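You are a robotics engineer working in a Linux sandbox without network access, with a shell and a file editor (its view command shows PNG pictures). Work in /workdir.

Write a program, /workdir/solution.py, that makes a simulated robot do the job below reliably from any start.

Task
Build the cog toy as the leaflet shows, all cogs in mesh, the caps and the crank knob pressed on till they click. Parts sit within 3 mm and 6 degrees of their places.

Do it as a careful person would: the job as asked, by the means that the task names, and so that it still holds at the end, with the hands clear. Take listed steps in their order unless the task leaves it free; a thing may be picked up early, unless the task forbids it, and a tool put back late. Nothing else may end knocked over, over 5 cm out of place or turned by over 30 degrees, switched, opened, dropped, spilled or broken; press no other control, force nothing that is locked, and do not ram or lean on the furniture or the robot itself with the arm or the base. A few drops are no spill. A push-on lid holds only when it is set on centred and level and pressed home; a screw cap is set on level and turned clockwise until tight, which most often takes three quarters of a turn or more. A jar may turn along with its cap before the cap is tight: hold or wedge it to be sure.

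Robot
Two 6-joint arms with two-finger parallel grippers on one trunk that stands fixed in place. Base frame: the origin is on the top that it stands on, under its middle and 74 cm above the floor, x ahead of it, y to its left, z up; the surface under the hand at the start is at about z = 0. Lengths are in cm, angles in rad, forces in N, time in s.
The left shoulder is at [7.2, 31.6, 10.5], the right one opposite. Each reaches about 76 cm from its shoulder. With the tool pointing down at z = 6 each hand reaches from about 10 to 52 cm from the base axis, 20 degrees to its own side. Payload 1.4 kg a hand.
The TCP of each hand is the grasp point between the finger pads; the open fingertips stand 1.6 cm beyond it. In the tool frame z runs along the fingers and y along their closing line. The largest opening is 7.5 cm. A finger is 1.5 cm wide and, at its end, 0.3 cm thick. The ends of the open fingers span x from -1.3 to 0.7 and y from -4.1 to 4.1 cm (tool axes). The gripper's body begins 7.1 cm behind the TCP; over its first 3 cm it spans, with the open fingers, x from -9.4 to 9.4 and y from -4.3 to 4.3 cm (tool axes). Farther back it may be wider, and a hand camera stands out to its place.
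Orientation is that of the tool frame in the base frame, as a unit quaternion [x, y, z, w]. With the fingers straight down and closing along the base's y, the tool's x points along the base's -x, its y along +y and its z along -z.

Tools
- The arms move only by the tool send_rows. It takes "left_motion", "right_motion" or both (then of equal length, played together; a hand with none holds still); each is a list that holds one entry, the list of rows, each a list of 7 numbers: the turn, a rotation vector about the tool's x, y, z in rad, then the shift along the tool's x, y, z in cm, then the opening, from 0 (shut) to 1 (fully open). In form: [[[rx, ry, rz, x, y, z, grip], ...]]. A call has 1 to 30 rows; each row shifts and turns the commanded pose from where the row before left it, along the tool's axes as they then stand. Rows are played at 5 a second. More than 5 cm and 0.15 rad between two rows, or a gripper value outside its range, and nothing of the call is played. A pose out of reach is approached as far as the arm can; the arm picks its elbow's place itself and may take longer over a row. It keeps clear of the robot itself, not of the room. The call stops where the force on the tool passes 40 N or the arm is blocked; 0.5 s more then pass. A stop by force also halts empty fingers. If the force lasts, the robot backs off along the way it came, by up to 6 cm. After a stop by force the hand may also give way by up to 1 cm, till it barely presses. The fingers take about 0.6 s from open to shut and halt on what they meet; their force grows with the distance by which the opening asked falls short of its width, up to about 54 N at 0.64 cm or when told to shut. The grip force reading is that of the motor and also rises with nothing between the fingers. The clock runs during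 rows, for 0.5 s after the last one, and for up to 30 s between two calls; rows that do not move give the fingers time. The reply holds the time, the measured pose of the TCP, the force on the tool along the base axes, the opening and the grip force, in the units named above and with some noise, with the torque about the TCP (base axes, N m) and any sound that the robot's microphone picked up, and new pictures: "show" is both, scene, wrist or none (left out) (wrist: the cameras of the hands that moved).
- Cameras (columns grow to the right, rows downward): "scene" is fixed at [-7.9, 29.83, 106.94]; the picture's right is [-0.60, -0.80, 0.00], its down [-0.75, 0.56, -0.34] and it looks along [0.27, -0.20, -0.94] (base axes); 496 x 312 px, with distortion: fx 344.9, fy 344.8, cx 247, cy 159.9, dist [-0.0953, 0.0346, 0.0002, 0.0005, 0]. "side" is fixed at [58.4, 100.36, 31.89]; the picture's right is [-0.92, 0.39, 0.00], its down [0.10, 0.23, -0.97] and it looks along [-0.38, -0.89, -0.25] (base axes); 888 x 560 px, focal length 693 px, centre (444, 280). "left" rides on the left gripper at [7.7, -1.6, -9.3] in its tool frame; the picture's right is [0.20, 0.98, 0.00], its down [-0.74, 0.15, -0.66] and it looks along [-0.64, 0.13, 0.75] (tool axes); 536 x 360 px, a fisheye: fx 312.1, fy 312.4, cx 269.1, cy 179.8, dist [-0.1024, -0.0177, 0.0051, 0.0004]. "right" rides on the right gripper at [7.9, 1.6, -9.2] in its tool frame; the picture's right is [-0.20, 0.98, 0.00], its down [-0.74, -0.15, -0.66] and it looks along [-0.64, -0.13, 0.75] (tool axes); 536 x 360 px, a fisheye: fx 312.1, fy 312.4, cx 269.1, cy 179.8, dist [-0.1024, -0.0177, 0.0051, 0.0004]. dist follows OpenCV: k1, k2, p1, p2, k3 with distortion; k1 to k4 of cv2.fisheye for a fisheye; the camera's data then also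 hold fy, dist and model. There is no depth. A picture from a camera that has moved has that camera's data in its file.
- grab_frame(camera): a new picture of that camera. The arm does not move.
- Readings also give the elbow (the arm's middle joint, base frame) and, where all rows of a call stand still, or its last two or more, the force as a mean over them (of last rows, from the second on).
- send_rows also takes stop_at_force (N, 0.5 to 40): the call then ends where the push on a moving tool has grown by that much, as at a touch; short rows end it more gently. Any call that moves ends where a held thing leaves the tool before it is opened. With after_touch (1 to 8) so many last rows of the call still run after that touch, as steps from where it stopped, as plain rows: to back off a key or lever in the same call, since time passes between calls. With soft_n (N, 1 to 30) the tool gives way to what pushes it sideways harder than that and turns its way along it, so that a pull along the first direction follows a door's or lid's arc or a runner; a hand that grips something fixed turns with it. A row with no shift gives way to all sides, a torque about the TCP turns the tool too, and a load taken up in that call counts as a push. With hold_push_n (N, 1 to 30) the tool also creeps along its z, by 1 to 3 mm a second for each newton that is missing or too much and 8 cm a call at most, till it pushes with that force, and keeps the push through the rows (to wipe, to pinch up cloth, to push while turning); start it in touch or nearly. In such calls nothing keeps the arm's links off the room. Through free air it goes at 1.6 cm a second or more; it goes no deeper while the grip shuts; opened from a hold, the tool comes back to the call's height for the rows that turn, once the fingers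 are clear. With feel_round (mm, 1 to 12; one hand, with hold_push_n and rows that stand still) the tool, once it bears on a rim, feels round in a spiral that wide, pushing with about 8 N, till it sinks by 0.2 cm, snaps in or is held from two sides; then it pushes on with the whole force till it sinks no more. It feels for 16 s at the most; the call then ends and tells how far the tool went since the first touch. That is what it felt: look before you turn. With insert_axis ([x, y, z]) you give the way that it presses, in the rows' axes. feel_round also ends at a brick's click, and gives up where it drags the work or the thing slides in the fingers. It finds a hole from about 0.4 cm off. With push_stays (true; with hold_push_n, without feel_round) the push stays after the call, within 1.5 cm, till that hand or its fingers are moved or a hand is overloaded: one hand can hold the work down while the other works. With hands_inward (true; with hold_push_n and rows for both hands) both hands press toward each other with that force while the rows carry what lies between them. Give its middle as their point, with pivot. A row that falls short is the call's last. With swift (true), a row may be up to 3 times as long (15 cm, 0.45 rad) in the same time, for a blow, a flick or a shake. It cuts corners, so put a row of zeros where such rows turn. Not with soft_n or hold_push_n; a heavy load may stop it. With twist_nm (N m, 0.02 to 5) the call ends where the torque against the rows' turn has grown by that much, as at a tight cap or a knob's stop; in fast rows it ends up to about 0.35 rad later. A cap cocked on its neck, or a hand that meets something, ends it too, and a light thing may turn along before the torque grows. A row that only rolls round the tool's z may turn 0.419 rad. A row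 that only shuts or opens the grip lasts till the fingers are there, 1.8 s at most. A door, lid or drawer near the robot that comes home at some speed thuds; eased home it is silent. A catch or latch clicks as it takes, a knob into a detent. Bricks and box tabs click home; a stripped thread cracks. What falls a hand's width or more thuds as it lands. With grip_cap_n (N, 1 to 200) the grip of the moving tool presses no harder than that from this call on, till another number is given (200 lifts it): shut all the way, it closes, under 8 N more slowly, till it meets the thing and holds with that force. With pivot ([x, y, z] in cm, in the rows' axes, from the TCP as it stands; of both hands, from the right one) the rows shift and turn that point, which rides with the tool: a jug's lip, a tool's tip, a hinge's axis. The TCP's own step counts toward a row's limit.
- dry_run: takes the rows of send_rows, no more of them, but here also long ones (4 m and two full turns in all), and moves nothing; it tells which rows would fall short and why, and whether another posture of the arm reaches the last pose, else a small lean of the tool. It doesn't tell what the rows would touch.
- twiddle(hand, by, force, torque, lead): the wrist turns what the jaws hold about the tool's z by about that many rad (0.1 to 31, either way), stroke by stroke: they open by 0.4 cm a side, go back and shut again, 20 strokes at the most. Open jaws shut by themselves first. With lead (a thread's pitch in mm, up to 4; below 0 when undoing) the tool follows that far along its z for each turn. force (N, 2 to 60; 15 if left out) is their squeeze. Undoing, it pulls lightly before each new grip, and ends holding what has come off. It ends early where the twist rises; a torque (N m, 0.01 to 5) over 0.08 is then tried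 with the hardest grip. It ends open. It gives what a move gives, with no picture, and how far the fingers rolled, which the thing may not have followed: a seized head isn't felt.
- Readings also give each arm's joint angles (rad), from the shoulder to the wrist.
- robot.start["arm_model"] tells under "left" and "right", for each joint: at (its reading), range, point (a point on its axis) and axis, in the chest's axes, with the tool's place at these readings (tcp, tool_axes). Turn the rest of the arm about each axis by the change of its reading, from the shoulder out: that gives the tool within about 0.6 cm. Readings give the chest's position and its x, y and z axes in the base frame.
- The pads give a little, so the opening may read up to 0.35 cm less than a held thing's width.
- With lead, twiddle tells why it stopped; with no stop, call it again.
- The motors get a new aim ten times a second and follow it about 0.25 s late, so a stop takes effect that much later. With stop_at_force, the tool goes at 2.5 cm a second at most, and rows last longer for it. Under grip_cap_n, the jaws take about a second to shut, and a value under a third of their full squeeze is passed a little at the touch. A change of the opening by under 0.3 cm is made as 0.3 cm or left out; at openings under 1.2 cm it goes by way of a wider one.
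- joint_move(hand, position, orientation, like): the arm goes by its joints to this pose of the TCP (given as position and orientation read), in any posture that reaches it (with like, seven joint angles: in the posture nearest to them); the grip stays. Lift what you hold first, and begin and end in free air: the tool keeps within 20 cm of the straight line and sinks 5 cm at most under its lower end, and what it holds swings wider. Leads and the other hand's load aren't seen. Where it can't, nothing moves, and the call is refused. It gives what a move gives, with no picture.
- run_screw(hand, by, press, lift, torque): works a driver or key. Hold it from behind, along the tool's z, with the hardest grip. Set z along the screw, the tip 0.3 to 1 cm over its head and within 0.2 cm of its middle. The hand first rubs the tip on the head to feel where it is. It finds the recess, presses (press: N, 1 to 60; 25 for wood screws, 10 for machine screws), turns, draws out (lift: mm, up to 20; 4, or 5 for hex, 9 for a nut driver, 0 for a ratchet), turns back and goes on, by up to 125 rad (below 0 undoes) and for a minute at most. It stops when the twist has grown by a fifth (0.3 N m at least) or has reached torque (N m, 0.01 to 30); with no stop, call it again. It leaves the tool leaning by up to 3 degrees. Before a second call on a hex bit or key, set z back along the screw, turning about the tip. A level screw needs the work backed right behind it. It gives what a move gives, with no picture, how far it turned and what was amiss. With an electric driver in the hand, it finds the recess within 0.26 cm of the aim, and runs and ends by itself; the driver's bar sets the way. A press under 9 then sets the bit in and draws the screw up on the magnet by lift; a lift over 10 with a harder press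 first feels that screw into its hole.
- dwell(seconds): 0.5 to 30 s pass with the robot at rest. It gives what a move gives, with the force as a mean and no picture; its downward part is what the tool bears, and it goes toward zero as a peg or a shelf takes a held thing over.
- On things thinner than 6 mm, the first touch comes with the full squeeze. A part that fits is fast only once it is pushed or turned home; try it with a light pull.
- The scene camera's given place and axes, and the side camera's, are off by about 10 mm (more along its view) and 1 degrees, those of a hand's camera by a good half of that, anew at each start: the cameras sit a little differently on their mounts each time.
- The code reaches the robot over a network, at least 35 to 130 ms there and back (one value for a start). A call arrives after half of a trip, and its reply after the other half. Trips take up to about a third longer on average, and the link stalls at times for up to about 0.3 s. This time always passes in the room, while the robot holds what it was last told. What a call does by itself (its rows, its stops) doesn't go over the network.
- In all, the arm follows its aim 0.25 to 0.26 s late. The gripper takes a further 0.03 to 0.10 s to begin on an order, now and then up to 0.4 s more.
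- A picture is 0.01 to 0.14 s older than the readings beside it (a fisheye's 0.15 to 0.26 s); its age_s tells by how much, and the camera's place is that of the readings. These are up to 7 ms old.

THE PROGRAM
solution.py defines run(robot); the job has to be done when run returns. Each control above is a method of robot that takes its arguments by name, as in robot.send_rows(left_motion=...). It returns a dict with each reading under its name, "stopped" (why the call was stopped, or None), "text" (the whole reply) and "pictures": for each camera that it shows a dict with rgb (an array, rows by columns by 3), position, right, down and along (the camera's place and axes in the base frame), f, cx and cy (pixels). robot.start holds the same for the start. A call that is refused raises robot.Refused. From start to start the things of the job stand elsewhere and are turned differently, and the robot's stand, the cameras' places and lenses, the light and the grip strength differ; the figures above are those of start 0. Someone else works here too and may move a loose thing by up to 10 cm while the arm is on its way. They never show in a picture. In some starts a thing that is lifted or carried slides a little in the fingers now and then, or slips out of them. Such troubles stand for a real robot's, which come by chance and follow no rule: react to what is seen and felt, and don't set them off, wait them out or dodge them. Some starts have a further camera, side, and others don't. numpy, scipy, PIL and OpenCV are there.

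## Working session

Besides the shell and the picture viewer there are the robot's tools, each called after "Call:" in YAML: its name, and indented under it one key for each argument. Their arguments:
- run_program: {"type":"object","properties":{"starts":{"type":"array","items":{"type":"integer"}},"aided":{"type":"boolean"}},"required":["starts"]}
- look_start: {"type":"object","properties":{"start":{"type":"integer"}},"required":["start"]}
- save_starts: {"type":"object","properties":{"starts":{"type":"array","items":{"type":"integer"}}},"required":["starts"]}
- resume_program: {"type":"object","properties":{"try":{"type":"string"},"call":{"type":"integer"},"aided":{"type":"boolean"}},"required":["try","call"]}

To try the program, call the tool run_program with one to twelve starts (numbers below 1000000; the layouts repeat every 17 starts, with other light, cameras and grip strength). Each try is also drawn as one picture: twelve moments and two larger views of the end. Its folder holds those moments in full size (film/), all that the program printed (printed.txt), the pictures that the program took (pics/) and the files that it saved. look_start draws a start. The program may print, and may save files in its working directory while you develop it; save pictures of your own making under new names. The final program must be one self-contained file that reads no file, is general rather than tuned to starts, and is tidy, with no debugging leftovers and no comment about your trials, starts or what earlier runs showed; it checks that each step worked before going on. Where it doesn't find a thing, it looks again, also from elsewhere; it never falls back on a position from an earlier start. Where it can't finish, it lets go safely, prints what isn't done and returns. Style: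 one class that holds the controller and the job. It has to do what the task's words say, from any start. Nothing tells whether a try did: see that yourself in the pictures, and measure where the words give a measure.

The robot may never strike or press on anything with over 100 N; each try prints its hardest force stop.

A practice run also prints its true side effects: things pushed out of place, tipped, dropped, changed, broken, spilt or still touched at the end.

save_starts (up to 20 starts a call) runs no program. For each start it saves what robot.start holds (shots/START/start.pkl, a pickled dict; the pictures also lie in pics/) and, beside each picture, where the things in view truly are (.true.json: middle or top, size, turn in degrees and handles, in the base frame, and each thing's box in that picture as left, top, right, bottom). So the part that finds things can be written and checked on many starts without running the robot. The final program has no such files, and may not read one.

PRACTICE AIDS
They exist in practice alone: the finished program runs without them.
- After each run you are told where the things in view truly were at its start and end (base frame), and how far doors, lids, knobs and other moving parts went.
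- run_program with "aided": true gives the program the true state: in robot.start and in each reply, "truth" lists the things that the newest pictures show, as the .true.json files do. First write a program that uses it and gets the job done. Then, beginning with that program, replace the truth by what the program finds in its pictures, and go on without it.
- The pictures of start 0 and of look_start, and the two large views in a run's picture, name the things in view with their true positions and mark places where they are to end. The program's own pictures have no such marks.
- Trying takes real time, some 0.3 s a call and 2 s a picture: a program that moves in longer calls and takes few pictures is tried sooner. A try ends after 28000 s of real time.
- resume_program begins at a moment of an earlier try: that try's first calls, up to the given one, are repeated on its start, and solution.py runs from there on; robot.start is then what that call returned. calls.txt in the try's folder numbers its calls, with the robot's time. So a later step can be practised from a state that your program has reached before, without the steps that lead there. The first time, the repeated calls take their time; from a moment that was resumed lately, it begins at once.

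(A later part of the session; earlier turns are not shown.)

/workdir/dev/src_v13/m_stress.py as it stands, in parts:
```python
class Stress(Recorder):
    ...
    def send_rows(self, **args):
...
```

View /workdir/v/a.png

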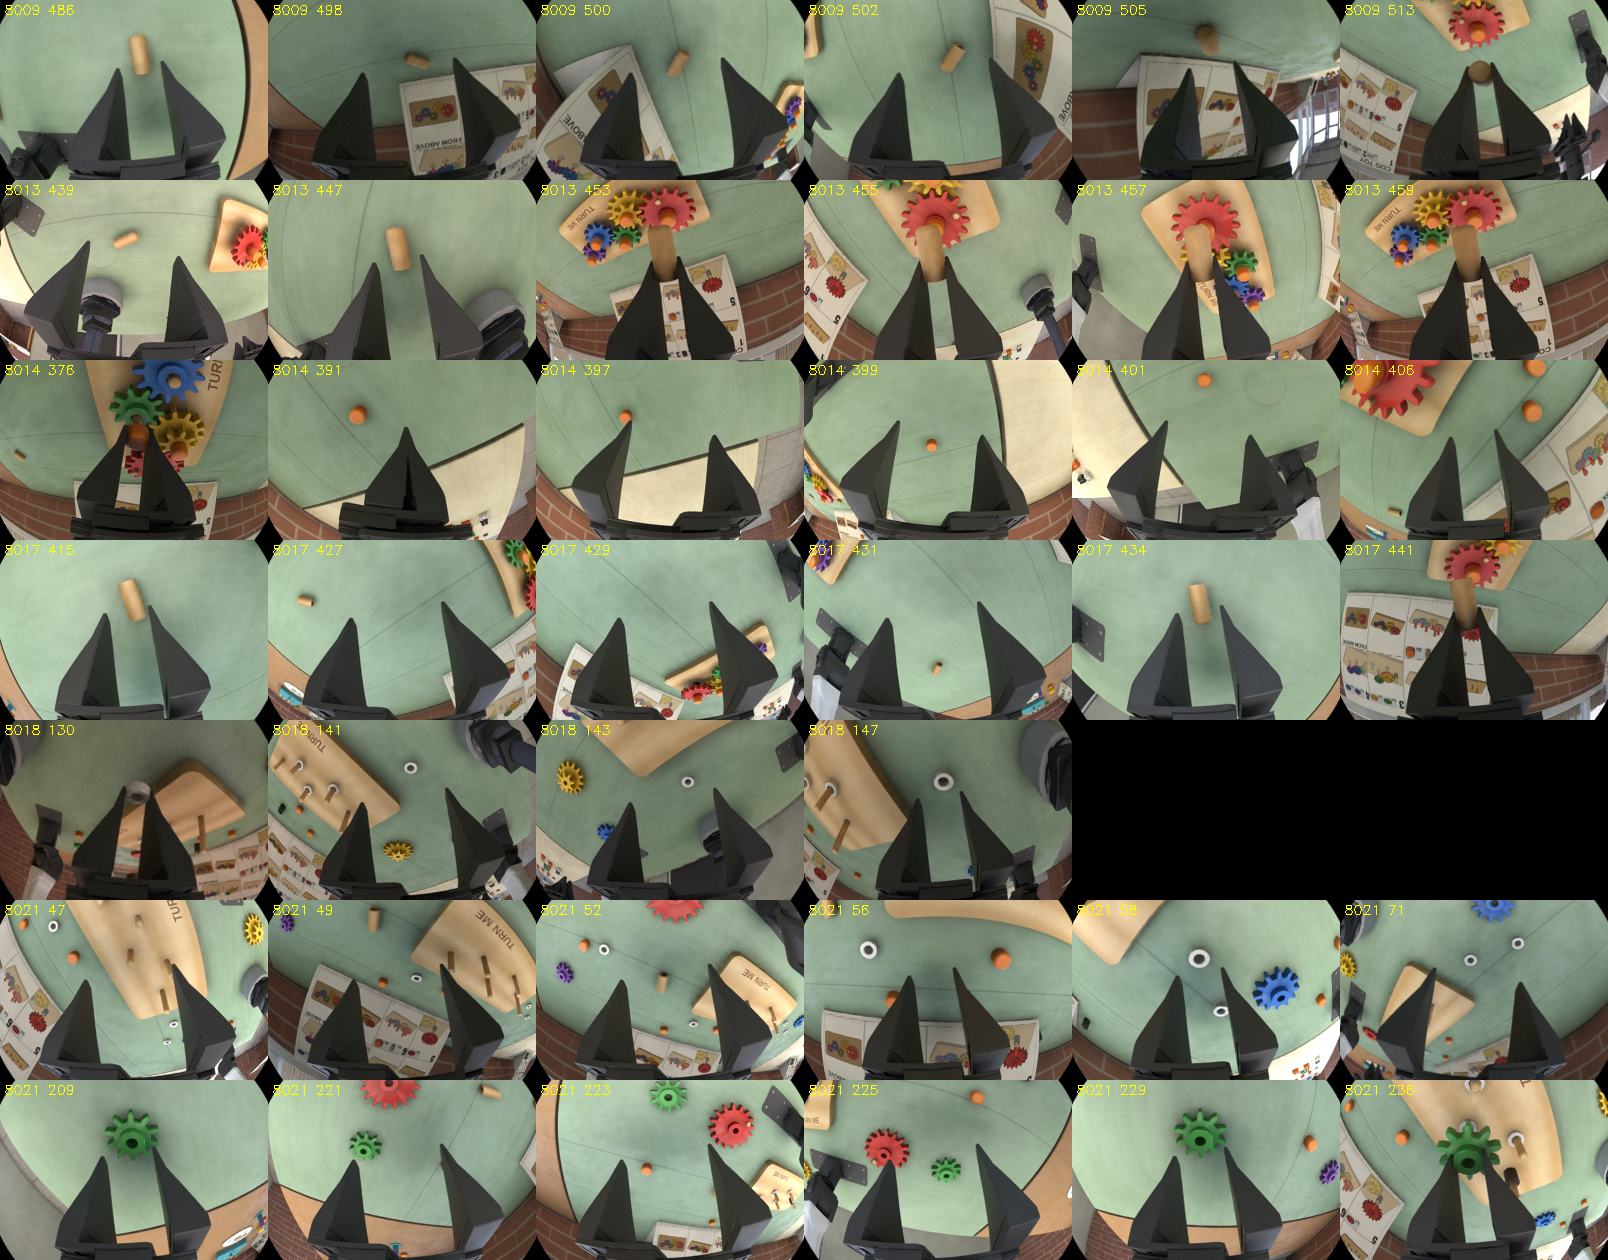

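View /workdir/runs/053_start8014/film.png

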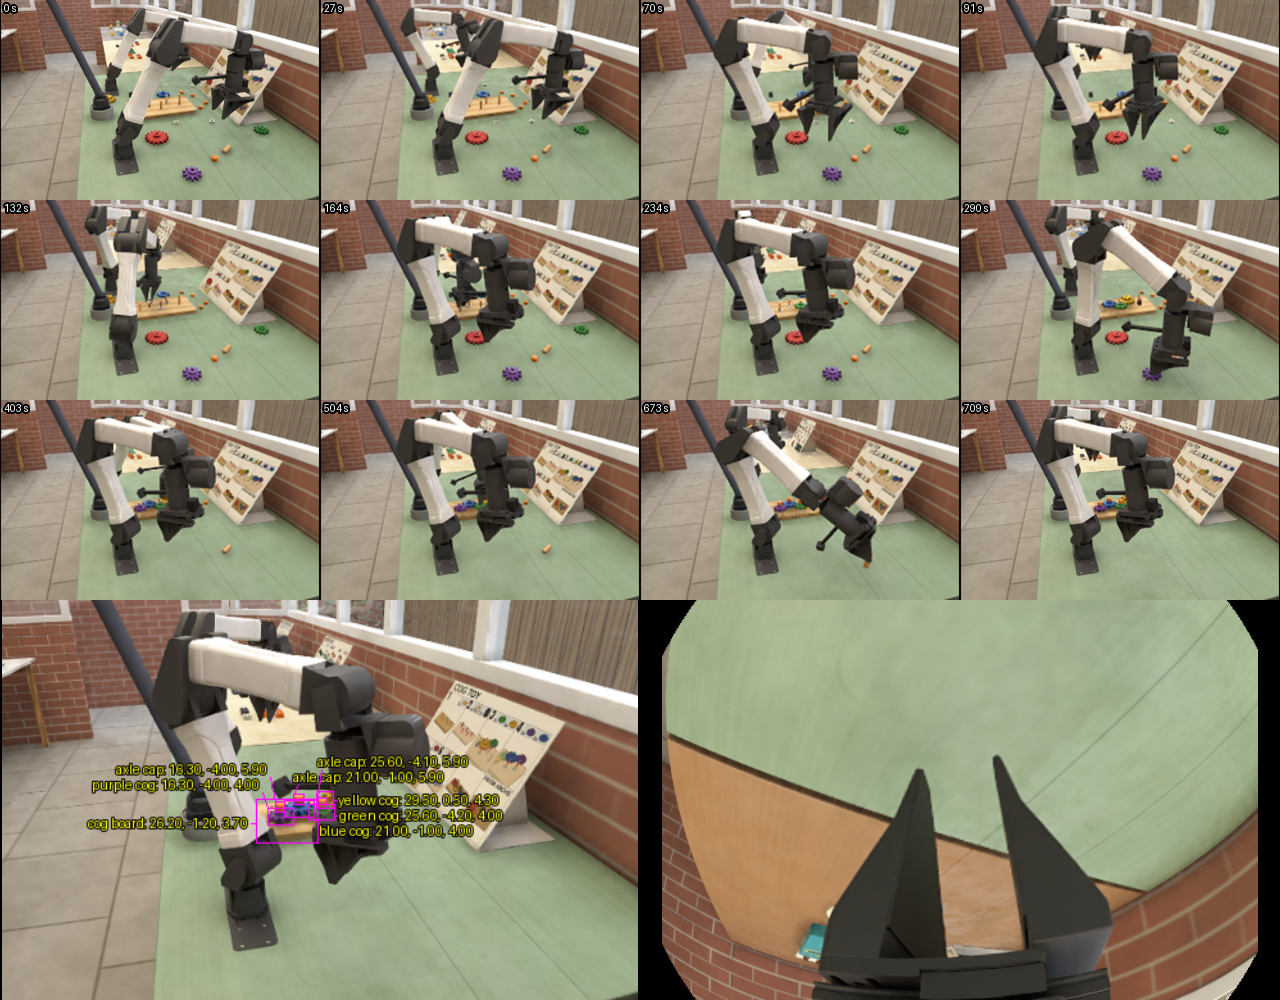

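```bash
cd /workdir; tail -9 runs/053_start8014/calls.txt; cat > solution.py <<'E'
def run(robot):
    robot.send_rows(right_motion=[[[0, 0, 0, 0, 0, -1, .5]] * 2 + [[0, 0, 0, 0, 0, 0, .5]] * 2], show='wrist')
    reply = robot.send_rows(right_motion=[[[0, 0, 0, 0, 0, 0, .5]]], show='wrist')
    print([thing for thing in reply.get('truth', []) if 'knob' in str(thing)])
E
```

```text
447 694.9 s send_rows
448 697.1 s send_rows
449 699.3 s send_rows
450 701.1 s send_rows
451 702.5 s send_rows
452 703.5 s send_rows
453 705.1 s send_rows
454 705.2 s dry_run
455 708.6 s send_rows
```

Call:
resume_program:
  try: "053_start8014"
  call: 453
  aided: true

```text
start 8014: the program ran to its end; ended at 707 s after 2 calls; force stops 0; side effects: none; picture: runs/054_start8014/film.png
truly, at the start (base frame, cm): cog board middle [26.2, -1.2, 3.7], turned -179.0 degrees; red cog middle [18.9, -23.7, 1.1], turned 62.0 degrees; tall spacer middle [15.1, 17.1, 1.2], turned -99.0 degrees; yellow cog middle [3.4, 14.7, 1.4], turned -151.0 degrees; short spacer middle [51.0, 22.3, 0.5], turned 55.0 degrees; green cog middle [59.9, -29.3, 1.1], turned 157.0 degrees; short spacer middle [36.4, 27.9, 0.5], turned -33.0 degrees; blue cog middle [31.7, 14.3, 1.1], turned 144.0 degrees; short spacer middle [44.0, -17.6, 0.5], turned 61.0 degrees; purple cog middle [24.5, -45.2, 1.1], turned 0.0 degrees; short spacer middle [29.3, -14.7, 0.5], turned -170.0 degrees; axle cap middle [44.7, -4.7, 0.8], turned 147.0 degrees; axle cap middle [41.8, 14.5, 0.8], turned 7.0 degrees; axle cap middle [46.0, 9.3, 0.8], turned -100.0 degrees; axle cap middle [49.0, -0.6, 0.8], turned -15.0 degrees; axle cap middle [34.1, -40.5, 0.8], turned -115.0 degrees
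truly, at the end (base frame, cm): cog board middle [26.2, -1.2, 3.7], turned -179.0 degrees; red cog middle [35.0, -1.8, 5.5], turned -87.0 degrees; tall spacer middle [35.1, -1.9, 3.2], turned -5.0 degrees; yellow cog middle [29.5, 0.5, 4.3], turned -142.0 degrees; short spacer middle [16.3, -4.0, 2.5], turned -70.0 degrees; green cog middle [25.6, -4.2, 4.0], turned -134.0 degrees; short spacer middle [29.5, 0.5, 2.5], turned -75.0 degrees; blue cog middle [21.0, -1.0, 4.0], turned 119.0 degrees; short spacer middle [21.0, -0.9, 2.5], turned 109.0 degrees; purple cog middle [16.3, -4.0, 4.0], turned 94.0 degrees; short spacer middle [25.6, -4.2, 2.5], turned -165.0 degrees; axle cap middle [21.0, -1.0, 5.9], turned 13.0 degrees; axle cap middle [29.5, 0.6, 6.4], turned -5.0 degrees; axle cap middle [25.6, -4.1, 5.9], turned -103.0 degrees; axle cap middle [16.3, -4.0, 5.9], turned -88.0 degrees; axle cap middle [35.0, -1.9, 7.4], turned -144.0 degrees
[]
```

```bash
cd /workdir; cp dev/final_v13.py solution.py; cmp solution.py runs/053_start8024/solution.py && echo restored; d=$(ls -d runs/054_*); cp $d/pics/$(ls $d/pics | grep right.png | tail -1) v/a.png
```

```text
restored
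```

View /workdir/v/a.png

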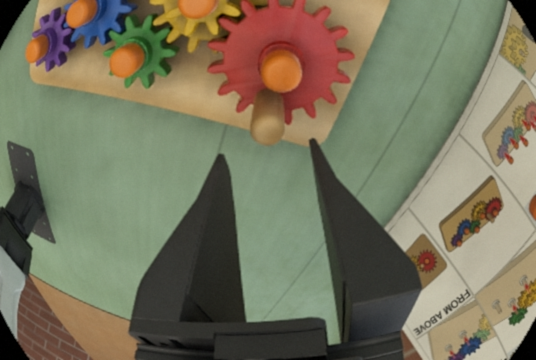

